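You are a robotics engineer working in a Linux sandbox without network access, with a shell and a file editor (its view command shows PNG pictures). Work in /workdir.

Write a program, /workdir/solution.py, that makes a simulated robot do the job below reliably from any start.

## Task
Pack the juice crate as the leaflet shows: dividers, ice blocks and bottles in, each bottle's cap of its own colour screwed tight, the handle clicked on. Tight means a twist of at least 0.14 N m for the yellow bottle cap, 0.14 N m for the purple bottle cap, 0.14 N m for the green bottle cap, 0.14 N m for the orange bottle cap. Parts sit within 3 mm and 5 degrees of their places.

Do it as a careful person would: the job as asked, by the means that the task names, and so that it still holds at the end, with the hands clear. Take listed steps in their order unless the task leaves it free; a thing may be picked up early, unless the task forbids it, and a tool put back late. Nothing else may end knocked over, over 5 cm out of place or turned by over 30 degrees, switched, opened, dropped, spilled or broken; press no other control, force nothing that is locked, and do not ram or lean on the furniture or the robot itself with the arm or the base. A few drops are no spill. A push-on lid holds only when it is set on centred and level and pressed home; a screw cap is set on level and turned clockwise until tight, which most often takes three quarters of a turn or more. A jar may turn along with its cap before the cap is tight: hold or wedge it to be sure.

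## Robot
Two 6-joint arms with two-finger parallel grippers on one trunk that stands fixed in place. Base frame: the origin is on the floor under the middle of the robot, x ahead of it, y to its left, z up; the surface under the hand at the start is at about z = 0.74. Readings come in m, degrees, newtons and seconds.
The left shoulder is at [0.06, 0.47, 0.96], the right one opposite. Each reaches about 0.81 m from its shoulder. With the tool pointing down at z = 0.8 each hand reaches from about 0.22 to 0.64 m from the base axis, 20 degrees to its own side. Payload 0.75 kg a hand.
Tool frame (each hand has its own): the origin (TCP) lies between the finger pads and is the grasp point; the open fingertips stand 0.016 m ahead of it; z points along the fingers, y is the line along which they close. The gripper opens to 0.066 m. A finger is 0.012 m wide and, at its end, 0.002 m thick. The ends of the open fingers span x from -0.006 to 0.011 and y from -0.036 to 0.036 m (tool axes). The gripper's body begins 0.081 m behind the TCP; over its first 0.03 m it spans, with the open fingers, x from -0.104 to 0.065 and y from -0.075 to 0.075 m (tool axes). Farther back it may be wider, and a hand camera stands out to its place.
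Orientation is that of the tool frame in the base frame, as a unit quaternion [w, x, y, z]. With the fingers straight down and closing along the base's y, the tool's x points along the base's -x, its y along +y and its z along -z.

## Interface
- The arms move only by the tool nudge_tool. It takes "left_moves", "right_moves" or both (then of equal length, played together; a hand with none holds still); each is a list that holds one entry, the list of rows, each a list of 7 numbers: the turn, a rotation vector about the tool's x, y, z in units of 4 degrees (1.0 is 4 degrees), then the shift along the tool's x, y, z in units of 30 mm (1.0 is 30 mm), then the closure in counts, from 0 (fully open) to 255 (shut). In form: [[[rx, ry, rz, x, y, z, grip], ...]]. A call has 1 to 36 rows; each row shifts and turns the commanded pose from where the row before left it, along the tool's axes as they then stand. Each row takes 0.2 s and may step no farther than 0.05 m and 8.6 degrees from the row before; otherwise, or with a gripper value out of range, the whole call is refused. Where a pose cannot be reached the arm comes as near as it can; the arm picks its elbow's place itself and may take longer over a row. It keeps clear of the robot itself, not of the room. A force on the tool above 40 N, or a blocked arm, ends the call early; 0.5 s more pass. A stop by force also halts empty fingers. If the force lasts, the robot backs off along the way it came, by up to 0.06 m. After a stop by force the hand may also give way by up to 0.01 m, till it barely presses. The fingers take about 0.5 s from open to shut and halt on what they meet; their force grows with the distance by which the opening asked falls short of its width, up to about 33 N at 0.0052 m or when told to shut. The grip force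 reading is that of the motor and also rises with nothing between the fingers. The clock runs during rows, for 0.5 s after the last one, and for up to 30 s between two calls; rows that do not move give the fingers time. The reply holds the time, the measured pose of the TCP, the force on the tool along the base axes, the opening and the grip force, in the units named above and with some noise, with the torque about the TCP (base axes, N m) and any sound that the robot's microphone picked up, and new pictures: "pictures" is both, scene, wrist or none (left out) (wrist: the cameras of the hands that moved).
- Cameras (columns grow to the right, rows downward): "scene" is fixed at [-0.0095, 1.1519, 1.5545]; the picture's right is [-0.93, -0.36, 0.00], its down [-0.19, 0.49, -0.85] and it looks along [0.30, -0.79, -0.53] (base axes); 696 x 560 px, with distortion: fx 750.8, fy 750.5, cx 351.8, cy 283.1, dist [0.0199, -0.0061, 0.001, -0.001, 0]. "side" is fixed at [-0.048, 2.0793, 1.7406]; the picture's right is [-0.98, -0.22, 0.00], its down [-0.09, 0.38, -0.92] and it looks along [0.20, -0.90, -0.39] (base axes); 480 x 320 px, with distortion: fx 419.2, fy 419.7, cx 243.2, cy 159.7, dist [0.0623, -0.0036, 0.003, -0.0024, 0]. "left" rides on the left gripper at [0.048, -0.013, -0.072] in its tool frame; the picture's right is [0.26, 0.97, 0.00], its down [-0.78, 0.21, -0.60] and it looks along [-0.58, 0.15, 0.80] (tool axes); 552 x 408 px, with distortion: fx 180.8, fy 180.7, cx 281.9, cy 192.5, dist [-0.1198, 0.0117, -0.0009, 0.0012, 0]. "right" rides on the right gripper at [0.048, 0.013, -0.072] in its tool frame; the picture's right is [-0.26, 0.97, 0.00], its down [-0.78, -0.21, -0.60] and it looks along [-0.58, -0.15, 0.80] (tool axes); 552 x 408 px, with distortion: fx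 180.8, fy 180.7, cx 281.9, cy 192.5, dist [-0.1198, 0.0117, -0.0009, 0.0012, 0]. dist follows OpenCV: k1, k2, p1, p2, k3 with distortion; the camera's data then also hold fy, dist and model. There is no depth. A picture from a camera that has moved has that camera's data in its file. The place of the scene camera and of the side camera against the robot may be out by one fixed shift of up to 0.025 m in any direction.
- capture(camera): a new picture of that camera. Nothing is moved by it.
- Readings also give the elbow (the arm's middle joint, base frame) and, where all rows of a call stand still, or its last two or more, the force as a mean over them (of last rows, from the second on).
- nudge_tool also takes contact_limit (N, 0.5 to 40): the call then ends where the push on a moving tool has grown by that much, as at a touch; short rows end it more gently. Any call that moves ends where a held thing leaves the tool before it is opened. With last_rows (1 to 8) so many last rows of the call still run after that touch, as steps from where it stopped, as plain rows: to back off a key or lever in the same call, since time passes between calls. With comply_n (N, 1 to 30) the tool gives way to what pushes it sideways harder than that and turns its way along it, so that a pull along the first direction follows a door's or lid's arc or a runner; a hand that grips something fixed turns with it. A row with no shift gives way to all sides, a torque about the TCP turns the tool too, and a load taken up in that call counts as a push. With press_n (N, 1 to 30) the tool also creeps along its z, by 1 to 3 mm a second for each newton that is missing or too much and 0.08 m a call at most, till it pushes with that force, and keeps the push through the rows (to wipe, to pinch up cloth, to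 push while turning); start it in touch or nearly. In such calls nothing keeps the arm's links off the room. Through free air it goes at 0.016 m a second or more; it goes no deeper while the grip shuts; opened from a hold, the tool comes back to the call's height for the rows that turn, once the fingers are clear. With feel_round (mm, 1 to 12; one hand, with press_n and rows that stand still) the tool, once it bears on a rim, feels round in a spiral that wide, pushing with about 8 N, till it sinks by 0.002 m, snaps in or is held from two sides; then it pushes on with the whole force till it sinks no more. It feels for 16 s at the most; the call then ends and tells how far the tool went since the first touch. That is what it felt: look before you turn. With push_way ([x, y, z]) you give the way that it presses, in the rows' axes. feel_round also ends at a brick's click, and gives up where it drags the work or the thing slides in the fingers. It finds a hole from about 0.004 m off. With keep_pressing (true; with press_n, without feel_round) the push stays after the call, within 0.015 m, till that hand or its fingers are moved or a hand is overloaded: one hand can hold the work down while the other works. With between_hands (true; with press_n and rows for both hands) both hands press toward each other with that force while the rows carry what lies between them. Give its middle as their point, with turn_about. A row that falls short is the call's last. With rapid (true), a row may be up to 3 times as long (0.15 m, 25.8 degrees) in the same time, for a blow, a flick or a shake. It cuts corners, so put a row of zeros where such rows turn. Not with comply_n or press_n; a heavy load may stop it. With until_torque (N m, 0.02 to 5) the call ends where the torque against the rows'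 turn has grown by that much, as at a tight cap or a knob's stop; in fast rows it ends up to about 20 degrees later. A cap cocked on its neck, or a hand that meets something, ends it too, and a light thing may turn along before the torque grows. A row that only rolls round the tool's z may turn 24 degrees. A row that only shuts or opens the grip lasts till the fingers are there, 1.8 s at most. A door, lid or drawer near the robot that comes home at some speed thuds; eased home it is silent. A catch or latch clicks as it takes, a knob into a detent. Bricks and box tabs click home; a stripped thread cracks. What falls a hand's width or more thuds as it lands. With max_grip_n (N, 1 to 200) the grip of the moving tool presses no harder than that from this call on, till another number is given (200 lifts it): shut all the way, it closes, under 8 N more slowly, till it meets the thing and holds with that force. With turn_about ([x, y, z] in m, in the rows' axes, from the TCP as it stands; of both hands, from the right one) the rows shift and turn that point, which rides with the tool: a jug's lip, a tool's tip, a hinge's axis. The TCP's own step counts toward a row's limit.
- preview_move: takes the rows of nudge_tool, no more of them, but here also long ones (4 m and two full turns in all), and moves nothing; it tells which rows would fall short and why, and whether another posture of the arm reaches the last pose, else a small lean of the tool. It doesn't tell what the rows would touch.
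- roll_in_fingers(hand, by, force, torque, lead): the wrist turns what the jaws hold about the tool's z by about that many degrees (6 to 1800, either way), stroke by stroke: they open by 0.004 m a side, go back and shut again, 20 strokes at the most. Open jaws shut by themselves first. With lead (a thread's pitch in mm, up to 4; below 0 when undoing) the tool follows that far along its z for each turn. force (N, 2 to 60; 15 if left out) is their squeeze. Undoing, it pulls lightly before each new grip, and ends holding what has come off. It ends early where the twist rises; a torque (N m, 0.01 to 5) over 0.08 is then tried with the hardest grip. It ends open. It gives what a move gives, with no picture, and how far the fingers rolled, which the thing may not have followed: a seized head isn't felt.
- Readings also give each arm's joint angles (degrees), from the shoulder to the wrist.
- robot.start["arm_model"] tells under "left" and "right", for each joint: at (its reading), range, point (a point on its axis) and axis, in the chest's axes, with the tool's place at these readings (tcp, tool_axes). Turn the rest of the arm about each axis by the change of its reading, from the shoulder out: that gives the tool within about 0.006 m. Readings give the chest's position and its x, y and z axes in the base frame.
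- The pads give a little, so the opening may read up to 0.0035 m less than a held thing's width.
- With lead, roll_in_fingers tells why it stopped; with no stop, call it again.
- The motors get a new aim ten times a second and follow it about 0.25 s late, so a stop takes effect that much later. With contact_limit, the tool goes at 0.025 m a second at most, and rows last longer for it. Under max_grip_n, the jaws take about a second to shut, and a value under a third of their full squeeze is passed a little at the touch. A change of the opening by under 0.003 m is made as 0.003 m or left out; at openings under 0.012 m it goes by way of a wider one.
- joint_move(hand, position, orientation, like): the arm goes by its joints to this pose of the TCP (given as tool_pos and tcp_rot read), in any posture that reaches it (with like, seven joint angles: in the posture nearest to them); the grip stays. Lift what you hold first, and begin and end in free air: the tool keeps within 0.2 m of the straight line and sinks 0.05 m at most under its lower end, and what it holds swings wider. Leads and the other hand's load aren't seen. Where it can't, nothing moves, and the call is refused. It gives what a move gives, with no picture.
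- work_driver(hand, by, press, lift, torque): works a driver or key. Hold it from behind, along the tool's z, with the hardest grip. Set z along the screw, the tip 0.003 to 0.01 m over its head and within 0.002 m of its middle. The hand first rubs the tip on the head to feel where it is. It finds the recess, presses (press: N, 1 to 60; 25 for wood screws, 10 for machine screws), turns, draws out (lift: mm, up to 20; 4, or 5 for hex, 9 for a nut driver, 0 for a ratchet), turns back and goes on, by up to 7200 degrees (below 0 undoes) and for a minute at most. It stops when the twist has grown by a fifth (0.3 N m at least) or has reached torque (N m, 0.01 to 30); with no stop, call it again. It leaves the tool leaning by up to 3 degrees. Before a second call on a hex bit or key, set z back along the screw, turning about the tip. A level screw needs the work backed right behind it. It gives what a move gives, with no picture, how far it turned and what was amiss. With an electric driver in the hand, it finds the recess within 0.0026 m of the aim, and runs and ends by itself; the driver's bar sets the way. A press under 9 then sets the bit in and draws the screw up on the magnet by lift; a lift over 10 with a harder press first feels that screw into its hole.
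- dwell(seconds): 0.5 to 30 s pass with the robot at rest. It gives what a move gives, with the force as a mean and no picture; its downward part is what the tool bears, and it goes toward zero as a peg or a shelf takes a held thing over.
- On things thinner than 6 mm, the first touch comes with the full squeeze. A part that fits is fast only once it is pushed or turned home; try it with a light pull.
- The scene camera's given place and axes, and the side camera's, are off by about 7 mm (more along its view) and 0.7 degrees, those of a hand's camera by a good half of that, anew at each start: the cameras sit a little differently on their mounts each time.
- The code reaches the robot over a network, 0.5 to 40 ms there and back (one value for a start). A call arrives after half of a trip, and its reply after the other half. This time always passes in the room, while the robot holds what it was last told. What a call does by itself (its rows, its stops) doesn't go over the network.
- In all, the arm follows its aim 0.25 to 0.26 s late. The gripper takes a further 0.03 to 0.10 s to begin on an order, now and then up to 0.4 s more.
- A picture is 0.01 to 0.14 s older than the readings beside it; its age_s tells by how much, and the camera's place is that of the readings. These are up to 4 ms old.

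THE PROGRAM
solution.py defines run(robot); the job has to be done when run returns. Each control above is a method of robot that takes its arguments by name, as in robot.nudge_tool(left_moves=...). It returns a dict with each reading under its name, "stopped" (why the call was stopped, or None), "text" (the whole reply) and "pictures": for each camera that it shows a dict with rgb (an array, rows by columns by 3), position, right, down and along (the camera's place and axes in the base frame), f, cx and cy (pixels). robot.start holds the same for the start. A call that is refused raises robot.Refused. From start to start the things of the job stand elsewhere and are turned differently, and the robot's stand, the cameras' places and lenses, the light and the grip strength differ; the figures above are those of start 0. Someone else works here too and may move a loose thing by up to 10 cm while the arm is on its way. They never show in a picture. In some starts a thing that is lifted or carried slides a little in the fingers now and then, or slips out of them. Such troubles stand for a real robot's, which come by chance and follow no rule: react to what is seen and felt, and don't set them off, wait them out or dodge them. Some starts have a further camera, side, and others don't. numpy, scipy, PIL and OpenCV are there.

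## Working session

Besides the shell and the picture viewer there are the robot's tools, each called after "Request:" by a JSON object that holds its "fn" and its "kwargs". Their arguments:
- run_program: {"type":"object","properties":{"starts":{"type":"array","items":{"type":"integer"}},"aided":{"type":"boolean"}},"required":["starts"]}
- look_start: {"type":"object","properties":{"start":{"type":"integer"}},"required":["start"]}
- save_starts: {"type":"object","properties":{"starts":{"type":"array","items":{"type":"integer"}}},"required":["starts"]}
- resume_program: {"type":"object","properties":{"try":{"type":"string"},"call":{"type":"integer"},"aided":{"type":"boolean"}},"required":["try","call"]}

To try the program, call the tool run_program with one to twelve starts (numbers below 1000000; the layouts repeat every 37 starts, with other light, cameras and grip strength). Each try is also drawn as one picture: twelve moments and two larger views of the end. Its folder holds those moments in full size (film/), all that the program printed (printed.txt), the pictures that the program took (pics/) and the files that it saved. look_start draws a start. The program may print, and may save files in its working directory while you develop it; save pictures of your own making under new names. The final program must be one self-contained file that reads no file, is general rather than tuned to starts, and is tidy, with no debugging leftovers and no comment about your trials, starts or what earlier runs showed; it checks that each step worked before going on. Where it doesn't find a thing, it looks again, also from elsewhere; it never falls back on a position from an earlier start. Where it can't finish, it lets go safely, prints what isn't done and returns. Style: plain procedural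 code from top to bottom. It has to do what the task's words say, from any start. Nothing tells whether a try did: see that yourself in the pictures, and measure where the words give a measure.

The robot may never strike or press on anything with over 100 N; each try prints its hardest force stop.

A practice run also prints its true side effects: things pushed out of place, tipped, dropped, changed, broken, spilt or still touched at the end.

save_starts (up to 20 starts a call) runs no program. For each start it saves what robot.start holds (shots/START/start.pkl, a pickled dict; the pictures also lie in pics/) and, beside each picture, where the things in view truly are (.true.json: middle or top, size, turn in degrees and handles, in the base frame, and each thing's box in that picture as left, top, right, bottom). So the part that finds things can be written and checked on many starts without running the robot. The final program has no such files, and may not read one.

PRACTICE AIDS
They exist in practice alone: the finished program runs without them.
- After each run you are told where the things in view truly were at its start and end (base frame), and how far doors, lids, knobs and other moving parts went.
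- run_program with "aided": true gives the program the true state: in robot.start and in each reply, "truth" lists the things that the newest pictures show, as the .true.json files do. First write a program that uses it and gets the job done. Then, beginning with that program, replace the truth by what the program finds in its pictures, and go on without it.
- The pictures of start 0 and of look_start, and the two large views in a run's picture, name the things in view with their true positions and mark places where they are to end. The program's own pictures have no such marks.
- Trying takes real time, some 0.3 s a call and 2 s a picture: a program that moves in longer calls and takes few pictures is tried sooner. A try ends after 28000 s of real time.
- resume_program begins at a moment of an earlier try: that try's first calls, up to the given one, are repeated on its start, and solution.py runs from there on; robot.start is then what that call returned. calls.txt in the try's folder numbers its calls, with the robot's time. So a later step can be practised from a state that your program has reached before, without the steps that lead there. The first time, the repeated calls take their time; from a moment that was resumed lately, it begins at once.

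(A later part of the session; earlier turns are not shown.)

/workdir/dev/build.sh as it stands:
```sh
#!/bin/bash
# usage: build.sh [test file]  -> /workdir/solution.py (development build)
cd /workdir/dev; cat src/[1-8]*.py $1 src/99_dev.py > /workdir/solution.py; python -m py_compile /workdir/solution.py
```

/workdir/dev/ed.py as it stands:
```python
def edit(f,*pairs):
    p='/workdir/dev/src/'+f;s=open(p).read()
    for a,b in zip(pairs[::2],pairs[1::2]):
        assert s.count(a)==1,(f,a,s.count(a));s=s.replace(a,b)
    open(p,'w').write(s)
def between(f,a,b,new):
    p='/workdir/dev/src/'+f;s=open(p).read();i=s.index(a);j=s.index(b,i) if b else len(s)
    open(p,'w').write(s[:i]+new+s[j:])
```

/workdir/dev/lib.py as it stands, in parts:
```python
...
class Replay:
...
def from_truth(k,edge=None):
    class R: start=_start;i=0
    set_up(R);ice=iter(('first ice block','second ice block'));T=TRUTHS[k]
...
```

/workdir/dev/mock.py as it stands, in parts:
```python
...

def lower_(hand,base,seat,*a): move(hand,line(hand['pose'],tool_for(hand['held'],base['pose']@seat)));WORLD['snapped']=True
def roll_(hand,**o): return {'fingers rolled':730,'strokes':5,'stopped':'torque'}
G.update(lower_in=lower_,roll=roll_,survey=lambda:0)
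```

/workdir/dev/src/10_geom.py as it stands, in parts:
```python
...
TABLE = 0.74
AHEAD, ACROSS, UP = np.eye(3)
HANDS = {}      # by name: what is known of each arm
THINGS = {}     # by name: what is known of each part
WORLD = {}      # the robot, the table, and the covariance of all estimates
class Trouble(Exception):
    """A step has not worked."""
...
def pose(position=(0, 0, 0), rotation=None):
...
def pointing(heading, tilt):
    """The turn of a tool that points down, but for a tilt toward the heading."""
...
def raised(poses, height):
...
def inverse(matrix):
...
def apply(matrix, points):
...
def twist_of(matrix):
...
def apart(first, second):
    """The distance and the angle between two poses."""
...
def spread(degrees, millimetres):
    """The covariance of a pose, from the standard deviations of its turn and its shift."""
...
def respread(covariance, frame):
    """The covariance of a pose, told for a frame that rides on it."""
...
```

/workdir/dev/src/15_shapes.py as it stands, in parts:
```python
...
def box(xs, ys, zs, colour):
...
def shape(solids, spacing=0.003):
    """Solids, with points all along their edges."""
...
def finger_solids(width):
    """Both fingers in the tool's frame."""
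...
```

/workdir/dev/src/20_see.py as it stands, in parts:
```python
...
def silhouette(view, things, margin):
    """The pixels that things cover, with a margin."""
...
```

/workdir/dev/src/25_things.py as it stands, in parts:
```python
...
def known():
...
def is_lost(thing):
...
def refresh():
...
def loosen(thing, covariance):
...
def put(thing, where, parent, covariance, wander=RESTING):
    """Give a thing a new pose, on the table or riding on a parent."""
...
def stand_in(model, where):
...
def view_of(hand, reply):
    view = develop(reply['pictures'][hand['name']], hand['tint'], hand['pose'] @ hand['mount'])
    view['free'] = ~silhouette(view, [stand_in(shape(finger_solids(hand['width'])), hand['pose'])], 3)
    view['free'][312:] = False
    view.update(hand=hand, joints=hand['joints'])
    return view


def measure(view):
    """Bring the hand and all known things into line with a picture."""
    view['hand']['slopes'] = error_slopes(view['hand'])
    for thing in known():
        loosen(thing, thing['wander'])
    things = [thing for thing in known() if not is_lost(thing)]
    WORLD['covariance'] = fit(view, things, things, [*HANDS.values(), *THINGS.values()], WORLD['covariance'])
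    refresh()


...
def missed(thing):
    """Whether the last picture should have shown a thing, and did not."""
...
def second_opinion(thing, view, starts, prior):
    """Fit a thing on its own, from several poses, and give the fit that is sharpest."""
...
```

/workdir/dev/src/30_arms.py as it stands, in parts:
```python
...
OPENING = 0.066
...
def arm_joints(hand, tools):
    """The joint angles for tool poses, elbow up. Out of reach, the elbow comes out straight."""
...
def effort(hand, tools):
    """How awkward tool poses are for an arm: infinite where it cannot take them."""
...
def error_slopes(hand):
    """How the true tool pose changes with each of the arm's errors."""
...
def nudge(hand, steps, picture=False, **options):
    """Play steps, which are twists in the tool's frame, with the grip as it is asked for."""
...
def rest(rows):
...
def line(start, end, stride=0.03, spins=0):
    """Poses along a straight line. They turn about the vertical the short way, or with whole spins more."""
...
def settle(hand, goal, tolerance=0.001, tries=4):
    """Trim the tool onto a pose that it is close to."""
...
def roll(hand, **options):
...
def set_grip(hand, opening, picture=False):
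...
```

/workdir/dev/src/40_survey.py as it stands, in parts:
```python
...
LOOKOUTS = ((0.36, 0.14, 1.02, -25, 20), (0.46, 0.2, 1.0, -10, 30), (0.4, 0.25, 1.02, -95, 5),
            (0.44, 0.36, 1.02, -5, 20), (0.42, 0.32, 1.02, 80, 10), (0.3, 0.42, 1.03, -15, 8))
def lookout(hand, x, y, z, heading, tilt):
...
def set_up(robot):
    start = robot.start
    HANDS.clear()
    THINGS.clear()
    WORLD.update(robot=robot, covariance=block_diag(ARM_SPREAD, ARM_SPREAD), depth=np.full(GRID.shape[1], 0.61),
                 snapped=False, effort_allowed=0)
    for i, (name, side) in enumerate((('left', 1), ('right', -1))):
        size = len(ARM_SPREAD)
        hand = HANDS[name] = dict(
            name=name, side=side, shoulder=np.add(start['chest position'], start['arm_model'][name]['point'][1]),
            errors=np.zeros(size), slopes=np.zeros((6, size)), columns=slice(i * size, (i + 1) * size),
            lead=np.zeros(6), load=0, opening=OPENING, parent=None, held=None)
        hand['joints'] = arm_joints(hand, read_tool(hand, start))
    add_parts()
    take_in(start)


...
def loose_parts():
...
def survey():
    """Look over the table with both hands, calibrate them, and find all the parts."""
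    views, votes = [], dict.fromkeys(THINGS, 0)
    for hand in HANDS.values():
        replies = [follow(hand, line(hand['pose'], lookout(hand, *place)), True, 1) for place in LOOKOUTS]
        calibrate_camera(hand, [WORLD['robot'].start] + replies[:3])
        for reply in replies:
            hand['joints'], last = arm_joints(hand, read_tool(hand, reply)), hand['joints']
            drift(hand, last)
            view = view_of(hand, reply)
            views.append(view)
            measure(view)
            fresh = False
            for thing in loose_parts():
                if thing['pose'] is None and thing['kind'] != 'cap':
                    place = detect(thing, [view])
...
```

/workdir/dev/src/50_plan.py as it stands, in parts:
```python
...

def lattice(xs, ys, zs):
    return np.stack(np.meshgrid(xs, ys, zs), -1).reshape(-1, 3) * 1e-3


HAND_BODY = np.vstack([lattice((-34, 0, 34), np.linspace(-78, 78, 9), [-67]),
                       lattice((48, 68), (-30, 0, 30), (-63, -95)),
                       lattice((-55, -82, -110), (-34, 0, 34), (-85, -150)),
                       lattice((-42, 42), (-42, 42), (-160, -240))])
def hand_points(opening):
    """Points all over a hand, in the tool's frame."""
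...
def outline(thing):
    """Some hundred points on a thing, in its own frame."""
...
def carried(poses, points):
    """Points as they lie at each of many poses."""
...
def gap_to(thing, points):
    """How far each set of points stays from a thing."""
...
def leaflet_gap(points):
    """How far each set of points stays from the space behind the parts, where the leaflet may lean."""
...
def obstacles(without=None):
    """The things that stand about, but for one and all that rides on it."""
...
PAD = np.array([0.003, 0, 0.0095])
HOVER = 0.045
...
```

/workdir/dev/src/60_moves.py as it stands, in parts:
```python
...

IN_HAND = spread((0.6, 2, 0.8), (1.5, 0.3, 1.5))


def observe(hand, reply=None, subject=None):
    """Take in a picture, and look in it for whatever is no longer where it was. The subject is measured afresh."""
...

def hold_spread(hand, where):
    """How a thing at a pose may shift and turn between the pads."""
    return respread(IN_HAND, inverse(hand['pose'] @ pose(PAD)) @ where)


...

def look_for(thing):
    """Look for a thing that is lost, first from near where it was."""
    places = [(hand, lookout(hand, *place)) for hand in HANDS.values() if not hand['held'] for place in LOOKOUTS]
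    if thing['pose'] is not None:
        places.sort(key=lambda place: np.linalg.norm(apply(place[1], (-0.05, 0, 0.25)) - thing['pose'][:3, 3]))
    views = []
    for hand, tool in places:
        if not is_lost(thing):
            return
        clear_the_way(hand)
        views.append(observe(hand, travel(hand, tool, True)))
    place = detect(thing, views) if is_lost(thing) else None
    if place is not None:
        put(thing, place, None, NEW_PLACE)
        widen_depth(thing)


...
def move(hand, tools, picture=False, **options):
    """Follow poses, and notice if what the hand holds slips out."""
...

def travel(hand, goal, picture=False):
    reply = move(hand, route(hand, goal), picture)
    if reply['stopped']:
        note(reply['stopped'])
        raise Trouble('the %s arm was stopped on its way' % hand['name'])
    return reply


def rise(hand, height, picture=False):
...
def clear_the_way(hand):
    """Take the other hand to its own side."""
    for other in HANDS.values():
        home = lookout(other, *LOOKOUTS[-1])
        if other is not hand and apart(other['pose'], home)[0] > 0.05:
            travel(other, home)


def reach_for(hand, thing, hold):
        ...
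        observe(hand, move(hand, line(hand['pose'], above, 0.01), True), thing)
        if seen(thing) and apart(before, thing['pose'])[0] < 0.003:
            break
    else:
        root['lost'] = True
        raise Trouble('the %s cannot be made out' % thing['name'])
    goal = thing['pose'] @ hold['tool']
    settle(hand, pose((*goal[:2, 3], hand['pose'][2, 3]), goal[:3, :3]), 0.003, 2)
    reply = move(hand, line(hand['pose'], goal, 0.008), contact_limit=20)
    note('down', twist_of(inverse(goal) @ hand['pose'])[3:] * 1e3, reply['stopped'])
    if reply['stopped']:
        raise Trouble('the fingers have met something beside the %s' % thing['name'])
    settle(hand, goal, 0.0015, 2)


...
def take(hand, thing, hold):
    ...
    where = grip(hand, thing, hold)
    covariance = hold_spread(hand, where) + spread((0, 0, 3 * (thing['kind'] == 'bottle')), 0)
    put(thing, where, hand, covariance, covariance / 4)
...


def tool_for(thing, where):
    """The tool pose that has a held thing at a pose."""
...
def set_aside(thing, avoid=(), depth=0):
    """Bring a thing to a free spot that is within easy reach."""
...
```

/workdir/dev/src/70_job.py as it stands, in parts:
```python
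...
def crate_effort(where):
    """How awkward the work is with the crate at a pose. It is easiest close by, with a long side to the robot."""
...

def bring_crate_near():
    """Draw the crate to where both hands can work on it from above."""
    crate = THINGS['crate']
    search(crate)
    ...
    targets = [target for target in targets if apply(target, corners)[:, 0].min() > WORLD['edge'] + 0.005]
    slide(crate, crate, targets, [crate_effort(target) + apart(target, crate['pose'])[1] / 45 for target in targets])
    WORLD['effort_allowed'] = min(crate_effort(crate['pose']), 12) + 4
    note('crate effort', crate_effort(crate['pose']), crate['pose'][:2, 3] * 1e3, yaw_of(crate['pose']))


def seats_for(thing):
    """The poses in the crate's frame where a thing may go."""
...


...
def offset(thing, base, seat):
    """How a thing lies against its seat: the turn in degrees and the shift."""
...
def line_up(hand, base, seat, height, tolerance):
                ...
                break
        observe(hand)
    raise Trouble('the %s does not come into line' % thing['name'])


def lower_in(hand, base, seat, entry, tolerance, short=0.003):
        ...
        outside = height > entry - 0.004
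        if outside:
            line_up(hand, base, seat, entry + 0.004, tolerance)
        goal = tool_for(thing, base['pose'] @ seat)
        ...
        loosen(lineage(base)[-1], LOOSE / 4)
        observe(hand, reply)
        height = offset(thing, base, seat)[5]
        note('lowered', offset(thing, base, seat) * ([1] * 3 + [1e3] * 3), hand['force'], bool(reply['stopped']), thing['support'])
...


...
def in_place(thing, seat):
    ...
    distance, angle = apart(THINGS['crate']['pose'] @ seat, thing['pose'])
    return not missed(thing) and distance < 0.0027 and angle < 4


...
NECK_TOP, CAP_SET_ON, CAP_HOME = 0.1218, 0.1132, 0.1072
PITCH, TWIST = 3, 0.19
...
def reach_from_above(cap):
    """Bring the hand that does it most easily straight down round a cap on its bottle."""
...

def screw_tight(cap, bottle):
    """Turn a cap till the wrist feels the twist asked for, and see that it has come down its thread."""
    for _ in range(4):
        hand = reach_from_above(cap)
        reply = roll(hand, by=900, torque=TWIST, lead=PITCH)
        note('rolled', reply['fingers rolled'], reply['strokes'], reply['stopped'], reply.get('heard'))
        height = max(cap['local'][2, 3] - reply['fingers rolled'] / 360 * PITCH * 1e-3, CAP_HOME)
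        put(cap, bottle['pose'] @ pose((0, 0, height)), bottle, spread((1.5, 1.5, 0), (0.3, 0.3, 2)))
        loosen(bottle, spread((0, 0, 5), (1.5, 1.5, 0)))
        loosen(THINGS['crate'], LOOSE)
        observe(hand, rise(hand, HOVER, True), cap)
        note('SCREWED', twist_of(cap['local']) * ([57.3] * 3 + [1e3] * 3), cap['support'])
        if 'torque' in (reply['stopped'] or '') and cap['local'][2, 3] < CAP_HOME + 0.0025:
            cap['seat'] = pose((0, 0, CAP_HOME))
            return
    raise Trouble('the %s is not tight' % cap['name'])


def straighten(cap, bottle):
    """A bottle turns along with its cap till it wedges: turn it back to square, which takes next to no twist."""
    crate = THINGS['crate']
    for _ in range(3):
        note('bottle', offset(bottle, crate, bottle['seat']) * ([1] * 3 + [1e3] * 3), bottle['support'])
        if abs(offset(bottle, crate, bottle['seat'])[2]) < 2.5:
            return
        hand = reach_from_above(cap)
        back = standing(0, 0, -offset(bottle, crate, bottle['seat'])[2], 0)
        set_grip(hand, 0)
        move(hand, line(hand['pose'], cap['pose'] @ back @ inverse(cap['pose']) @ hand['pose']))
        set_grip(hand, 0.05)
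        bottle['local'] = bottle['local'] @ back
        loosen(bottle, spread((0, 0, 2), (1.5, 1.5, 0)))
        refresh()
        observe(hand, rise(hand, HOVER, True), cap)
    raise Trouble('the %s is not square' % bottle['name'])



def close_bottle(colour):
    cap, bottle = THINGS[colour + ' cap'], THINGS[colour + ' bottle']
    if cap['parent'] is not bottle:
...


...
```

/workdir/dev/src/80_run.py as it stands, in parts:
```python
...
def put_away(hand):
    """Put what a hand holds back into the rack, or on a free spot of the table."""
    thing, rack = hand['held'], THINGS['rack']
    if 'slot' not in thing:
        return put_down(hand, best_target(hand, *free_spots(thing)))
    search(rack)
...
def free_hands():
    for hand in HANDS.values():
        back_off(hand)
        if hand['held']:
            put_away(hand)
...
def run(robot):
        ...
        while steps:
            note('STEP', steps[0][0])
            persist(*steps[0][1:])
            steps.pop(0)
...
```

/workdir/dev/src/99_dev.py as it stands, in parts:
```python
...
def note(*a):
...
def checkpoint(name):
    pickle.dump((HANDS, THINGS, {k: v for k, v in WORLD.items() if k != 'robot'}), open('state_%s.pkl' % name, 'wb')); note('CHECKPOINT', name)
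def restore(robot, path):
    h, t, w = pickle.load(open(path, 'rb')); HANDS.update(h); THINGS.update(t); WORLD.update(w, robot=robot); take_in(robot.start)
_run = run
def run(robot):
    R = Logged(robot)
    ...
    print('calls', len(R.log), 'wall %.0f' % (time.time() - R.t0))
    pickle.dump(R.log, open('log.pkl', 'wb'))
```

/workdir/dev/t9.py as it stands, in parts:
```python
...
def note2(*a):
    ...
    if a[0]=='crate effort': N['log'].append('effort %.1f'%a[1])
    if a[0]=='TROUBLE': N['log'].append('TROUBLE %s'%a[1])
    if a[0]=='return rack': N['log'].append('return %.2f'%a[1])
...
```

```bash
cd /workdir/dev; python - <<'E'
from ed import *
edit('25_things.py',"""    view['hand']['slopes'] = error_slopes(view['hand'])
""","""    for hand in HANDS.values():
        hand['slopes'] = error_slopes(hand)
""","""    view['free'][312:] = False
""","""    view['free'][312:] = False
    for other in HANDS.values():
        if other is not hand:
            view['free'] &= ~silhouette(view, [stand_in(shape(hand_solids(other['width'])), other['pose'])], 4)
""")
open('src/15_shapes.py','a').write('''

def hand_solids(width):
    return finger_solids(width) + [box((-110, 68), (-78, 78), (-240, -67), 'dark')]
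''')
edit('40_survey.py',"""        for reply in replies:
            hand['joints'], last""","""        for reply in replies:
            hand['joints'], last""")
between('60_moves.py','def hold_spread','def look_for','''def in_hand(hand, covariance, where):
    """How a thing at a pose may shift and turn, for a covariance about the pads."""
    return respread(covariance, inverse(hand['pose'] @ pose(PAD)) @ where)


def recheck_hold(hand, view):
    """See whether what a hand holds has slid in the fingers."""
    thing = hand['held']
    starts = [raised(thing['pose'], -drop) for drop in ((0.002,) if thing['support'] > 0.7 else (0.002, 0.008, 0.015))]
    best = second_opinion(thing, view, starts, in_hand(hand, SLIDING * 9, thing['pose']))
    distance, angle = apart(best['pose'], thing['pose'])
    if best['sharpness'] > thing['sharpness'] + 0.07 and (distance > 0.0015 or angle > 2):
        note('SLID', thing['name'], thing['sharpness'], best['sharpness'], twist_of(inverse(thing['pose']) @ best['pose']) * ([57.3] * 3 + [1e3] * 3))
        thing['local'] = inverse(hand['pose']) @ best['pose']
        loosen(thing, in_hand(hand, SLIDING, thing['pose']))
        refresh()
        measure(view)


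def other_hand(hand):
    return next(other for other in HANDS.values() if other is not hand)


def post_watch(hand, target):
    """Bring the other hand's camera to where it sees, from the side, what a hand is to set on a target."""
    watcher, thing = other_hand(hand), hand['held']
    body = apply(target, outline(thing))
    middle = (body.mean(0) + body[np.linalg.norm(body - watcher['shoulder'], axis=1).argmin()]) / 2
    middle[2] = max(middle[2], TABLE + 0.09)
    tools = np.array([pose(middle, pointing(heading, tilt)) @ pose((-0.015, 0, -distance))
                      for heading in ALL_ROUND for tilt in (35, 50, 60) for distance in (0.1, 0.13, 0.16)])
    points = carried(tools, hand_points(OPENING))
    busy = np.vstack([body, apply(hand['pose'], hand_points(OPENING)), apply(tool_for(thing, target), HAND_BODY)])
    gaps = np.min([gap_to(other, points) for other in obstacles()] + [leaflet_gap(points) + 0.04]
                  + [[np.linalg.norm(some[:, None] - busy, axis=2).min() - 0.03 for some in points]], 0)
    costs = (effort(watcher, tools) + np.where(gaps < 0.025, np.inf, 0) + 10 * np.linalg.norm(tools[:, :3, 3] - middle, axis=1)
             + 6 * (1 - np.abs(tools[:, :3, 2] @ hand['pose'][:3, 1]))
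             + 20 * np.maximum(hand['side'] * (carried(tools, HAND_BODY)[..., 1].mean(1) - middle[1]) + 0.08, 0))
    note('watch', costs.min(), tools[costs.argmin()][:3, 3] * 1e3, tools[costs.argmin()][:3, 2])
    if np.isfinite(costs.min()):
        watcher['opening'] = OPENING
        travel(watcher, tools[costs.argmin()])
        watcher['watching'] = True


def observe_held(hand, reply=None):
    """Look at what a hand holds. If the other hand is watching, it tells how the thing has slid between the pads."""
    observe(hand, reply)
    if other_hand(hand)['watching']:
        loosen(hand['held'], in_hand(hand, SLIDING * 2, hand['held']['pose']))
        observe(other_hand(hand))


''')
edit('60_moves.py',"IN_HAND = spread((0.6, 2, 0.8), (1.5, 0.3, 1.5))\n","SLIDING = spread((0, 2, 0), (1.5, 0, 1.5))\nIN_HAND = SLIDING + spread((0.6, 0, 0.8), (0, 0.3, 0))\n",
"covariance = hold_spread(hand, where) + spread","covariance = in_hand(hand, IN_HAND, where) + spread",
"""    for other in HANDS.values():
        home = lookout(other, *LOOKOUTS[-1])
        if other is not hand and apart(other['pose'], home)[0] > 0.05:
            travel(other, home)
""","""    other = other_hand(hand)
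    other['watching'] = False
    home = lookout(other, *LOOKOUTS[-1])
    if apart(other['pose'], home)[0] > 0.05:
        travel(other, home)
""",
"""    reply = move(hand, line(hand['pose'], goal, 0.008), contact_limit=20)
    note('down', twist_of(inverse(goal) @ hand['pose'])[3:] * 1e3, reply['stopped'])
    if reply['stopped']:
        raise Trouble('the fingers have met something beside the %s' % thing['name'])
    settle(hand, goal, 0.0015, 2)
""","""    for height in (0.01, 0.0015):
        reply = move(hand, line(hand['pose'], raised(goal, height), 0.008), contact_limit=20)
        if reply['stopped']:
            raise Trouble('the fingers have met something beside the %s' % thing['name'])
    note('down', twist_of(inverse(goal) @ hand['pose'])[3:] * 1e3)
    settle(hand, goal, 0.0015, 3)
""",
"""def travel(hand, goal, picture=False):
""","""def travel(hand, goal, picture=False):
    hand['watching'] = False
""")
edit('60_moves.py',"""    other['watching'] = False
""","")
edit('40_survey.py',"parent=None, held=None)","parent=None, held=None, watching=False)")
edit('70_job.py',"""                break
        observe(hand)
""","""                break
        observe_held(hand)
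""","""        if outside:
            line_up""","""        if outside and attempt == (0 if thing['kind'] == 'handle' else 2):
            post_watch(hand, base['pose'] @ seat)
            observe_held(hand)
        if outside:
            line_up""","""        observe(hand, reply)
        height""","""        observe_held(hand, reply)
        height""",
"[crate_effort(target) + apart(target, crate['pose'])[1] / 45 for target in targets])","[5 * crate_effort(target) + apart(target, crate['pose'])[1] / 20 for target in targets])",
"note('crate effort', crate_effort(crate['pose']), ","note('crate effort', crate_effort(crate['pose']), WORLD['edge'], ",
"return not missed(thing) and distance < 0.0027 and angle < 4","return not missed(thing) and distance < (0.004 if thing['kind'] == 'bottle' else 0.0025) and angle < 4.5",
"def seats_for(thing):",'''def clear_round_crate():
    """Caps that lie close to the crate could not be taken once it is full."""
    for cap in loose_parts():
        if cap['kind'] == 'cap' and not is_lost(cap) and gap_to(THINGS['crate'], cap['pose'][None, :3, 3]) < 0.06:
            set_aside(cap)


def seats_for(thing):''')
edit('80_run.py',"""            bring_crate_near()
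""","""            bring_crate_near()
            clear_round_crate()
""","""    thing, rack = hand['held'], THINGS['rack']
""","""    thing, rack = hand['held'], THINGS['rack']
    clear_the_way(hand)
""")
between('70_job.py','def screw_tight','def close_bottle','''def screw_tight(cap, bottle):
    """Turn a cap in short spells, as the hand strays over a long one. It is tight when it has come down its thread
    and the wrist has twice in a row felt the twist asked for."""
    stops = 0
    for _ in range(10):
        hand = reach_from_above(cap)
        wrist = hand['joints'][5]
        reply = roll(hand, by=270, torque=TWIST, lead=PITCH)
        rolled = reply.get('fingers rolled', 0)
        note('rolled', rolled, reply.get('strokes'), reply['stopped'], reply.get('heard'), (hand['pose'][:3, 3] - cap['pose'][:3, 3]) * 1e3, wrist, hand['joints'][5], hand['width'])
        height = max(cap['local'][2, 3] - rolled / 360 * PITCH * 1e-3, CAP_HOME)
        put(cap, bottle['pose'] @ pose((0, 0, height)), bottle, spread((1.5, 1.5, 0), (0.3, 0.3, 2)))
        loosen(bottle, spread((0, 0, 5), (1.5, 1.5, 0)))
        rise(hand, HOVER)
        observe(hand, nudge(hand, [np.r_[UP * np.radians(wrist - hand['joints'][5]), 0, 0, 0]] + rest(1), True), cap)
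        note('SCREWED', twist_of(cap['local']) * ([57.3] * 3 + [1e3] * 3), cap['support'])
        stops = 0 if 'torque' not in (reply['stopped'] or '') else stops + 1 if rolled < 50 else 1
        if stops > 1 and cap['local'][2, 3] < CAP_HOME + 0.0025:
            cap['seat'] = pose((0, 0, CAP_HOME))
            return
    raise Trouble('the %s is not tight' % cap['name'])


def straighten(cap, bottle):
    """A bottle turns along with its cap till it wedges: turn it back to square, which takes next to no twist."""
    crate = THINGS['crate']
    for attempt in range(4):
        distance, angle = apart(crate['pose'] @ bottle['seat'], bottle['pose'])
        note('bottle', offset(bottle, crate, bottle['seat']) * ([1] * 3 + [1e3] * 3), bottle['support'])
        if distance < 0.0022 + 0.0002 * attempt and angle < 2.5 + 0.5 * attempt:
            return
        hand = reach_from_above(cap)
        set_grip(hand, 0)
        square = crate['pose'] @ bottle['seat']
        move(hand, line(hand['pose'], square @ inverse(bottle['pose']) @ hand['pose']))
        set_grip(hand, 0.05)
        put(bottle, square, crate, spread((0.3, 0.3, 2), (1.5, 1.5, 0.5)))
        observe(hand, rise(hand, HOVER, True), cap)
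    raise Trouble('the %s is not square' % bottle['name'])


''')
s=open('src/99_dev.py').read()
s=s.replace("_run = run\n","""_follows = []; _follow = follow
def follow(hand, tools, picture=False, pause=0, touching=False, **options):
    before, lead = hand['joints'].copy(), hand['lead'].copy(); goals = arm_joints(hand, np.array(tools)); start = arm_joints(hand, hand['pose'])
    r = _follow(hand, tools, picture, pause, touching, **options)
    _follows.append(dict(hand=hand['name'], start=start, lead=lead, goals=goals, end=arm_joints(hand, hand['pose']), err=hand['pose'][:3, 3] - tools[-1][:3, 3], stopped=r['stopped'], touching=touching, limit=options.get('contact_limit'), load=hand['load'], call=len(WORLD['robot'].log) - 1))
    return r
_run = run
""").replace("    pickle.dump(R.log,","    pickle.dump(_follows, open('follows.pkl', 'wb'))\n    pickle.dump(R.log,")
open('src/99_dev.py','w').write(s)
edit('80_run.py',"            note('STEP', steps[0][0])\n","            note('STEP', steps[0][0]); checkpoint(str(len(WORLD['robot'].log) - 1))\n")
s=open('src/99_dev.py').read().replace("; note('CHECKPOINT', name)","");open('src/99_dev.py','w').write(s)
s=open('mock.py').read()+"G.update(checkpoint=lambda n:0,nudge=lambda *a,**k:0)\n";s=s.replace("'fingers rolled':730","'fingers rolled':30").replace("def roll_(hand,**o): return","def roll_(hand,**o):\n    for t in known():\n        if t['kind']=='cap' and t['parent']: t['local']=pose((0,0,CAP_HOME))\n    return").replace("def lower_(hand,base,seat,*a): move","def lower_(hand,base,seat,*a): hand['held']['kind']=='handle' and post_watch(hand,base['pose']@seat);move");open('mock.py','w').write(s)
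s=open('t9.py').read().replace("    if a[0]=='TROUBLE'","    if a[0]=='watch': N['log'].append('watch %.1f %s %s'%a[1:])\n    if a[0]=='TROUBLE'");open('t9.py','w').write(s)
E
python t9.py 0 2 4 9 | cut -c1-600
```

```text
Traceback (most recent call last):
  File "/workdir/dev/t9.py", line 13, in <module>
    run(None)
    ~~~^^^^^^
  File "/workdir/dev/src/80_run.py", line 78, in run
    note('STEP', steps[0][0]); checkpoint(str(len(WORLD['robot'].log) - 1))
                                                  ^^^^^^^^^^^^^^^^^^
AttributeError: type object 'R' has no attribute 'log'
```

```bash
cd /workdir/dev; sed -i "s/class R: start=_start;i=0/class R: start=_start;i=0;log=[0]/" lib.py; python t9.py 0 2 4 9 | cut -c1-600
```

```text
0 10s aside yellow cap | slid | effort 0.2 | watch 3.2 [ 406.63 -118.73  987.69] [-0.61  0.61 -0.5 ]
2 12s aside purple bottle | aside orange cap | slid | effort 0.1 | aside yellow cap | watch 3.3 [ 408.54 -119.31  987.69] [-0.61  0.61 -0.5 ]
4 13s aside green cap | aside purple cap | aside orange cap | slid | effort 0.2 | slid | return 0.06 | aside first ice block | return 0.06 | watch 3.5 [240.01 -99.63 987.69] [ 0.75  0.43 -0.5 ]
9 12s aside first ice block | slid | effort 0.2 | purple bottle right 5.2 51 | aside purple bottle | watch 3.5 [225.01 -99.63 987.69] [ 0.75  0.43 -0.5 ]
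```

```bash
cd /workdir/dev; python - <<'E'
from ed import *
edit('60_moves.py',"    middle[2] = max(middle[2], TABLE + 0.09)\n","    middle[2] = max(target[2, 3], TABLE + 0.055)\n","@ pose((-0.015, 0, -distance))","@ pose((-0.045, 0, -distance))",
"for tilt in (35, 50, 60) for distance in (0.1, 0.13, 0.16)]","for tilt in (45, 55, 65) for distance in (0.12, 0.15, 0.18)]")
E
python t9.py 0 2 4 9 | grep -o "watch.*"; ./build.sh
```

```text
watch 3.3 [ 415.   -127.11  910.18] [-0.64  0.64 -0.42]
watch 3.4 [ 416.91 -127.69  910.18] [-0.64  0.64 -0.42]
watch 3.9 [244.33 -70.31 897.5 ] [ 0.88  0.23 -0.42]
watch 3.8 [229.33 -70.31 897.5 ] [ 0.88  0.23 -0.42]
```

View /workdir/shots/3/pics/000_scene.png

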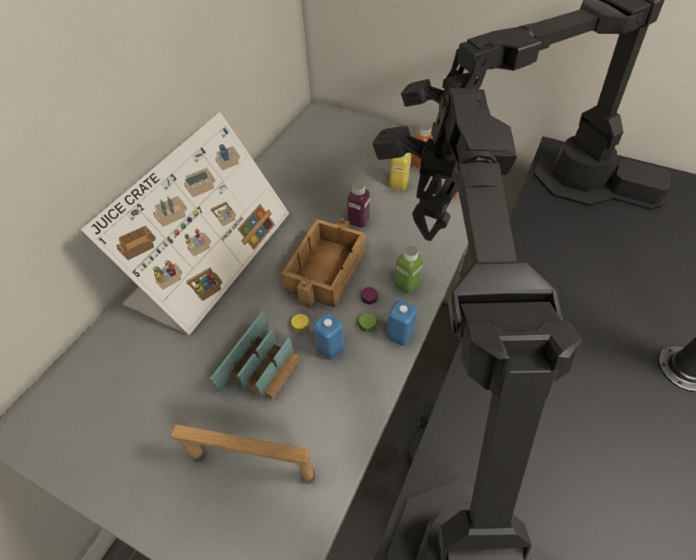

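```bash
cd /workdir/dev; python - <<'E'
from ed import *
edit('60_moves.py',"""    gaps = np.min([gap_to(other, points) for other in obstacles()] + [leaflet_gap(points) + 0.04]
                  + [[np.linalg.norm(some[:, None] - busy, axis=2).min() - 0.03 for some in points]], 0)
""","""    gaps = np.min([*(gap_to(other, points) for other in obstacles()), leaflet_gap(points) + 0.04,
                   np.max(points[..., ::2] - STAND_CORNER, -1).min(1),
                   [np.linalg.norm(some[:, None] - busy, axis=2).min() - 0.03 for some in points]], 0)
""")
edit('50_plan.py',"def lattice(xs, ys, zs):","STAND_CORNER = (0.19, 0.85)    # the x of the front and the z of the top of the robot's stand\n\n\ndef lattice(xs, ys, zs):")
E
python t9.py 4 9 | grep -o "watch.*"; ./build.sh
```

```text
watch 3.9 [218.07 -77.35 910.18] [ 0.88  0.23 -0.42]
watch 3.9 [203.07 -77.35 910.18] [ 0.88  0.23 -0.42]
```

Request:
{"fn": "run_program", "kwargs": {"starts": [1,2,4,9], "aided": true}}

```text
start 1: the program ran to its end; ended at 1274 s after 519 calls; force stops 0; side effects: none; picture: runs/015_start1/film.png
truly, at the start (base frame, m): juice crate middle [0.471, -0.054, 0.78], turned 80.0 degrees; short divider middle [0.49, 0.342, 0.775], turned -118.0 degrees; short divider middle [0.527, 0.322, 0.775], turned -118.0 degrees; long divider middle [0.565, 0.303, 0.775], turned -118.0 degrees; ice block middle [0.662, 0.275, 0.792], turned -68.0 degrees; ice block middle [0.582, 0.181, 0.792], turned 78.0 degrees; lemon juice bottle middle [0.414, -0.345, 0.8], turned 166.0 degrees; beetroot juice bottle middle [0.592, -0.388, 0.8], turned 6.0 degrees; apple juice bottle middle [0.663, -0.292, 0.8], turned -60.0 degrees; carrot juice bottle middle [0.492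, -0.288, 0.8], turned -170.0 degrees; yellow bottle cap middle [0.622, -0.137, 0.748], turned -162.0 degrees; purple bottle cap middle [0.336, -0.007, 0.748], turned 178.0 degrees; green bottle cap middle [0.347, 0.181, 0.748], turned -169.0 degrees; orange bottle cap middle [0.292, -0.158, 0.748], turned 30.0 degrees; carrying handle middle [0.566, 0.457, 0.804], turned 12.0 degrees; divider rack middle [0.527, 0.322, 0.751], turned -118.0 degrees
truly, at the end (base frame, m): juice crate middle [0.335, 0.007, 0.78], turned 67.0 degrees; short divider middle [0.345, 0.032, 0.777], turned 157.0 degrees; short divider middle [0.324, -0.019, 0.777], turned -23.0 degrees; long divider middle [0.335, 0.006, 0.777], turned -113.0 degrees; ice block middle [0.36, -0.006, 0.8], turned 158.0 degrees; ice block middle [0.31, 0.016, 0.8], turned 67.0 degrees; lemon juice bottle middle [0.339, -0.057, 0.808], turned 157.0 degrees; beetroot juice bottle middle [0.384, 0.048, 0.808], turned 66.0 degrees; apple juice bottle middle [0.285, -0.033, 0.808], turned -23.0 degrees; carrot juice bottle middle [0.332, 0.07, 0.808], turned -114.0 degrees; yellow bottle cap middle [0.339, -0.057, 0.863], turned -180.0 degrees; purple bottle cap middle [0.384, 0.048, 0.863], turned 94.0 degrees; green bottle cap middle [0.285, -0.033, 0.863], turned -118.0 degrees; orange bottle cap middle [0.332, 0.07, 0.863], turned 160.0 degrees; carrying handle middle [0.335, 0.007, 0.87], turned -113.0 degrees; divider rack middle [0.526, 0.323, 0.751], turned -118.0 degrees
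calls 521 wall 1153

start 2: the program ran to its end; ended at 1254 s after 521 calls; force stops 0; side effects: none; picture: runs/015_start2/film.png
truly, at the start (base frame, m): juice crate middle [0.544, 0.02, 0.78], turned -87.0 degrees; short divider middle [0.422, 0.248, 0.775], turned -92.0 degrees; short divider middle [0.464, 0.246, 0.775], turned -92.0 degrees; long divider middle [0.506, 0.244, 0.775], turned -92.0 degrees; ice block middle [0.524, 0.503, 0.792], turned -141.0 degrees; ice block middle [0.328, 0.205, 0.792], turned -100.0 degrees; lemon juice bottle middle [0.573, -0.278, 0.8], turned -96.0 degrees; beetroot juice bottle middle [0.333, -0.115, 0.8], turned -108.0 degrees; apple juice bottle middle [0.478, -0.331, 0.8], turned -165.0 degrees; carrot juice bottle middle [0.337, -0.308, 0.8], turned 19.0 degrees; yellow bottle cap middle [0.296, 0.14, 0.748], turned 171.0 degrees; purple bottle cap middle [0.606, -0.369, 0.748], turned -22.0 degrees; green bottle cap middle [0.455, -0.204, 0.748], turned -173.0 degrees; orange bottle cap middle [0.34, 0.069, 0.748], turned -123.0 degrees; carrying handle middle [0.523, 0.388, 0.804], turned 3.0 degrees; divider rack middle [0.464, 0.246, 0.751], turned -92.0 degrees
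truly, at the end (base frame, m): juice crate middle [0.338, 0.001, 0.78], turned -111.0 degrees; short divider middle [0.348, 0.027, 0.777], turned -21.0 degrees; short divider middle [0.328, -0.025, 0.777], turned -21.0 degrees; long divider middle [0.338, 0.001, 0.777], turned -111.0 degrees; ice block middle [0.365, -0.009, 0.8], turned 159.0 degrees; ice block middle [0.311, 0.011, 0.8], turned -111.0 degrees; lemon juice bottle middle [0.332, 0.064, 0.808], turned -22.0 degrees; beetroot juice bottle middle [0.29, -0.039, 0.808], turned 159.0 degrees; apple juice bottle middle [0.385, 0.045, 0.808], turned 159.0 degrees; carrot juice bottle middle [0.345, -0.061, 0.808], turned 66.0 degrees; yellow bottle cap middle [0.332, 0.064, 0.863], turned 155.0 degrees; purple bottle cap middle [0.29, -0.039, 0.863], turned 54.0 degrees; green bottle cap middle [0.385, 0.045, 0.863], turned 110.0 degrees; orange bottle cap middle [0.345, -0.061, 0.863], turned -82.0 degrees; carrying handle middle [0.338, 0.001, 0.87], turned -111.0 degrees; divider rack middle [0.462, 0.246, 0.751], turned -92.0 degrees
calls 523 wall 1124

start 4: the program ran to its end; ended at 1403 s after 564 calls; force stops 0; side effects: none; picture: runs/015_start4/film.png
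truly, at the start (base frame, m): juice crate middle [0.475, 0.054, 0.78], turned 90.0 degrees; short divider middle [0.568, 0.273, 0.775], turned -84.0 degrees; short divider middle [0.609, 0.278, 0.775], turned -84.0 degrees; long divider middle [0.651, 0.282, 0.775], turned -84.0 degrees; ice block middle [0.418, 0.325, 0.792], turned 2.0 degrees; ice block middle [0.402, 0.515, 0.792], turned 117.0 degrees; lemon juice bottle middle [0.592, -0.453, 0.8], turned -107.0 degrees; beetroot juice bottle middle [0.413, -0.155, 0.8], turned 144.0 degrees; apple juice bottle middle [0.684, -0.214, 0.8], turned 66.0 degrees; carrot juice bottle middle [0.548, -0.137, 0.8], turned 169.0 degrees; yellow bottle cap middle [0.322, -0.334, 0.748], turned -93.0 degrees; purple bottle cap middle [0.351, -0.015, 0.748], turned -101.0 degrees; green bottle cap middle [0.317, -0.112, 0.748], turned 2.0 degrees; orange bottle cap middle [0.365, 0.14, 0.748], turned 89.0 degrees; carrying handle middle [0.434, 0.419, 0.804], turned -10.0 degrees; divider rack middle [0.609, 0.278, 0.751], turned -84.0 degrees
truly, at the end (base frame, m): juice crate middle [0.311, 0.014, 0.78], turned 63.0 degrees; short divider middle [0.324, 0.039, 0.777], turned -27.0 degrees; short divider middle [0.298, -0.011, 0.777], turned -27.0 degrees; long divider middle [0.31, 0.015, 0.777], turned -117.0 degrees; ice block middle [0.287, 0.027, 0.8], turned -27.0 degrees; ice block middle [0.337, 0.001, 0.8], turned 153.0 degrees; lemon juice bottle middle [0.311, 0.077, 0.808], turned -119.0 degrees; beetroot juice bottle middle [0.259, -0.022, 0.808], turned 152.0 degrees; apple juice bottle middle [0.363, 0.05, 0.808], turned 64.0 degrees; carrot juice bottle middle [0.309, -0.048, 0.808], turned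 152.0 degrees; yellow bottle cap middle [0.311, 0.077, 0.863], turned -176.0 degrees; purple bottle cap middle [0.259, -0.022, 0.863], turned 162.0 degrees; green bottle cap middle [0.363, 0.05, 0.863], turned 69.0 degrees; orange bottle cap middle [0.309, -0.048, 0.863], turned -26.0 degrees; carrying handle middle [0.311, 0.014, 0.87], turned -117.0 degrees; divider rack middle [0.607, 0.277, 0.751], turned -86.0 degrees
calls 566 wall 1286

start 9: the program ran to its end; ended at 1382 s after 585 calls; force stops 0; side effects: none; picture: runs/015_start9/film.png
truly, at the start (base frame, m): juice crate middle [0.502, 0.02, 0.78], turned -90.0 degrees; short divider middle [0.519, 0.284, 0.775], turned -94.0 degrees; short divider middle [0.561, 0.282, 0.775], turned -94.0 degrees; long divider middle [0.603, 0.279, 0.775], turned -94.0 degrees; ice block middle [0.372, 0.123, 0.792], turned -115.0 degrees; ice block middle [0.306, 0.402, 0.792], turned 12.0 degrees; lemon juice bottle middle [0.526, -0.161, 0.8], turned -2.0 degrees; beetroot juice bottle middle [0.635, -0.005, 0.8], turned -130.0 degrees; apple juice bottle middle [0.682, -0.3, 0.8], turned 22.0 degrees; carrot juice bottle middle [0.41, -0.382, 0.8], turned 157.0 degrees; yellow bottle cap middle [0.457, 0.2, 0.748], turned -99.0 degrees; purple bottle cap middle [0.447, -0.266, 0.748], turned 125.0 degrees; green bottle cap middle [0.418, 0.281, 0.748], turned -117.0 degrees; orange bottle cap middle [0.449, -0.194, 0.748], turned 140.0 degrees; carrying handle middle [0.479, 0.471, 0.804], turned 11.0 degrees; divider rack middle [0.561, 0.282, 0.751], turned -94.0 degrees
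truly, at the end (base frame, m): juice crate middle [0.347, 0.009, 0.78], turned -115.0 degrees; short divider middle [0.359, 0.034, 0.777], turned 154.0 degrees; short divider middle [0.335, -0.016, 0.777], turned -25.0 degrees; long divider middle [0.347, 0.009, 0.777], turned -115.0 degrees; ice block middle [0.323, 0.02, 0.8], turned -115.0 degrees; ice block middle [0.373, -0.004, 0.8], turned -26.0 degrees; lemon juice bottle middle [0.346, 0.073, 0.808], turned -26.0 degrees; beetroot juice bottle middle [0.297, -0.027, 0.808], turned -115.0 degrees; apple juice bottle middle [0.397, 0.049, 0.808], turned 65.0 degrees; carrot juice bottle middle [0.349, -0.053, 0.808], turned 152.0 degrees; yellow bottle cap middle [0.346, 0.072, 0.863], turned -121.0 degrees; purple bottle cap middle [0.297, -0.027, 0.863], turned 16.0 degrees; green bottle cap middle [0.397, 0.049, 0.863], turned -33.0 degrees; orange bottle cap middle [0.349, -0.053, 0.863], turned -150.0 degrees; carrying handle middle [0.347, 0.009, 0.87], turned -115.0 degrees; divider rack middle [0.555, 0.283, 0.751], turned -94.0 degrees
calls 587 wall 1300
```

```bash
cd /workdir/runs; ls 015_start1 | grep -v state_; cat > ../dev/sm.sh <<'E'
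#!/bin/bash
# summary of a batch: sm.sh 015
for d in /workdir/runs/$1*; do echo "== $(basename $d) $(grep -c lowered $d/notes.txt) lowerings"; grep -E "SLID|TROUBLE|gone|found|SLIPPED|rechecked|watch|HANDLE|return rack${2:+|$2}" $d/notes.txt | cut -c1-130 | head -${3:-30}; done
E
chmod +x ../dev/sm.sh; ../dev/sm.sh 015; grep -E "rolled|SCREWED|bottle \[" 015_start4/notes.txt | cut -c1-160 | sed 's/the twist at the wrist rose to the torque asked for/TORQUE/' | tail -26;  awk '$1>=540' 015_start4/notes.txt | cut -c1-140
```

```text
calls.txt
film
film.png
follows.pkl
log.pkl
notes.txt
pics
printed.txt
solution.py
== 015_start1 32 lowerings
231 478s gone [('green cap', '0.00 0.00 32')]
231 478s found green cap [319.4 202.2] was [299.0 250.5]
231 478s TROUBLE the green cap is not where it was
233 486s gone [('green cap', '0.00 0.28 32')]
233 486s found green cap [330.5 177.8] was [319.4 202.2]
233 486s TROUBLE the green cap is not where it was
502 1237s watch 3.02 [384.0 -127.3 910.2] [-0.64 0.64 -0.42]
510 1252s SLID handle 0.381 0.651 [0.0 1.2 -0.0 -3.8 0.1 2.7]
517 1265s HANDLE True [0.1 0.2 -0.1 0.0 0.0 4.1] 0.849
== 015_start2 27 lowerings
56 131s gone [('crate', '0.00 0.18 20')]
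61 149s found crate [348.1 1.4] was [350.2 9.8]
196 411s yaw rechecked purple bottle 3.31
488 1198s watch 2.95 [395.8 -92.2 897.5] [-0.78 0.45 -0.42]
518 1243s HANDLE True [0.0 0.1 -0.1 0.0 0.0 3.2] 0.797
== 015_start4 34 lowerings
121 250s return rack 0.0649 ['first ice block']
131 272s return rack 0.0664 []
141 303s SLID first ice block 0.189 0.621 [0.0 -0.3 -0.0 0.6 -0.0 -5.1]
189 406s SLID green bottle 0.502 0.591 [-1.2 1.2 -0.0 -1.9 -2.0 -0.5]
221 466s watch 3.21 [365.4 89.3 911.9] [-0.45 -0.78 -0.42]
243 505s SLIPPED orange bottle [545.7 -140.0 886.1]
243 505s TROUBLE the orange bottle has slipped out
247 513s found orange bottle [547.8 -139.5] was [547.2 -139.5]
530 1350s watch 2.88 [383.6 -93.7 910.2] [-0.78 0.45 -0.42]
554 1379s SLID handle 0.674 0.756 [0.0 -0.3 0.0 -2.2 0.1 0.3]
562 1393s HANDLE True [0.2 0.2 -0.0 0.0 -0.0 3.0] 0.813
== 015_start9 40 lowerings
24 72s gone [('crate', '0.01 0.38 82')]
24 72s TROUBLE the crate is not where it was
26 78s found crate [420.9 13.2] was [508.4 20.0]
101 229s SLIPPED second ice block [320.2 394.7 968.2]
101 229s TROUBLE the second ice block has slipped out
103 232s found second ice block [318.3 395.5] was [319.3 393.8]
150 333s SLID yellow bottle 0.583 0.689 [-2.6 0.6 -0.0 -1.1 -4.7 -0.5]
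167 371s yaw rechecked purple bottle 7.89
173 386s SLIPPED purple bottle [344.0 -117.5 1033.0]
173 386s TROUBLE the purple bottle has slipped out
176 393s found purple bottle [363.8 -141.3] was [346.6 -119.7]
185 407s SLIPPED purple bottle [361.0 -142.8 892.6]
185 407s TROUBLE the purple bottle has slipped out
188 412s found purple bottle [356.6 -147.4] was [360.5 -144.2]
205 439s watch 3.22 [376.1 99.4 911.9] [-0.45 -0.78 -0.42]
274 516s TROUBLE the purple bottle does not go in
297 562s SLID purple bottle 0.334 0.407 [0.0 0.5 -0.0 -1.3 0.1 -8.0]
562 1337s watch 2.88 [405.7 -121.9 910.2] [-0.64 0.64 -0.42]
583 1372s HANDLE True [0.1 0.2 -0.0 0.0 -0.0 3.4] 0.8
373 896s rolled 6 2 TORQUE None [1.5 3.4 18.1] -6.13 0.894 0.0578
375 898s SCREWED [0.1 0.2 0.0 0.1 -0.0 107.3] 0.944
375 898s bottle [-0.0 0.0 -4.9 0.3 0.2 0.1] 0.935
383 910s bottle [0.00 -0.01 -0.60 -0.32 -0.19 0.04] 0.963
406 972s rolled 270 3 None None [1.5 0.6 20.9] 21.8 112 0.0581
408 976s SCREWED [-0.2 -0.3 0.0 -0.1 0.1 112.5] 1
416 1005s rolled 270 3 None None [0.7 -0.3 18.5] 7 96.2 0.0581
418 1009s SCREWED [0.1 0.1 -0.0 0.0 -0.0 110.2] 1
427 1070s rolled 270 5 None None [-3.8 -1.2 14.6] -7.98 83.1 0.0657
429 1074s SCREWED [-0.3 -0.1 0.0 0.0 0.1 107.4] 1
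434 1095s rolled 42 2 TORQUE None [-0.5 0.9 19.2] -4.77 -15.4 0.0578
436 1098s SCREWED [-0.5 -0.2 0.0 -0.0 0.2 106.2] 1
443 1119s rolled 5 2 TORQUE None [0.5 -0.2 19.4] -3.96 6.17 0.0593
445 1121s SCREWED [-0.5 -0.1 0.0 -0.0 0.2 106.6] 1
445 1121s bottle [0.1 0.5 -8.1 0.2 0.1 0.1] 0.521
453 1133s bottle [-0.00 0.04 -0.87 0.56 -0.58 -0.03] 0.848
487 1227s rolled 270 3 None None [1.5 -0.5 13.8] -27.6 62.4 0.0661
489 1232s SCREWED [-0.1 -0.2 -0.0 -0.0 0.0 111.3] 0.789
495 1259s rolled 270 3 None None [0.7 0.0 16.2] 34.5 124 0.0585
497 1264s SCREWED [-0.0 -0.1 0.0 0.0 0.0 108.6] 1
505 1291s rolled 189 3 TORQUE None [0.7 1.1 17.8] -39.1 91.9 0.0578
507 1297s SCREWED [0.1 -0.2 0.0 -0.1 -0.0 107.6] 0.824
512 1316s rolled 5 2 TORQUE None [-0.4 -0.3 16.8] -39.3 -26.1 0.0585
514 1319s SCREWED [-0.0 -0.3 -0.0 -0.1 -0.0 107.5] 0.647
514 1319s bottle [0.2 0.4 -5.7 -0.7 0.8 0.2] 0.646
522 1330s bottle [-0.0 -0.0 -0.8 -1.4 0.8 0.0] 0.646
541 1366s line up 3.96 [1.0 -0.3 -0.4 0.9 3.0 20.5] 0.928 0.741
548 1373s line up 1.69 [0.2 -0.2 0.2 0.6 1.1 18.2] 0.902 0.731
554 1379s SLID handle 0.674 0.756 [0.0 -0.3 0.0 -2.2 0.1 0.3]
555 1380s line up 1.05 [0.0 0.0 0.2 -0.7 -0.4 16.1] 0.876 0.766
557 1384s lowered [0.9 -0.4 -0.4 1.0 2.9 0.0] [0.2 0.5 3.3] True 0.903
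558 1387s pressed 20 [-2.3 6.1 16.0] False
559 1390s pressed 26 [-3.7 7.0 23.1] False
562 1393s HANDLE True [0.2 0.2 -0.0 0.0 -0.0 3.0] 0.813
```

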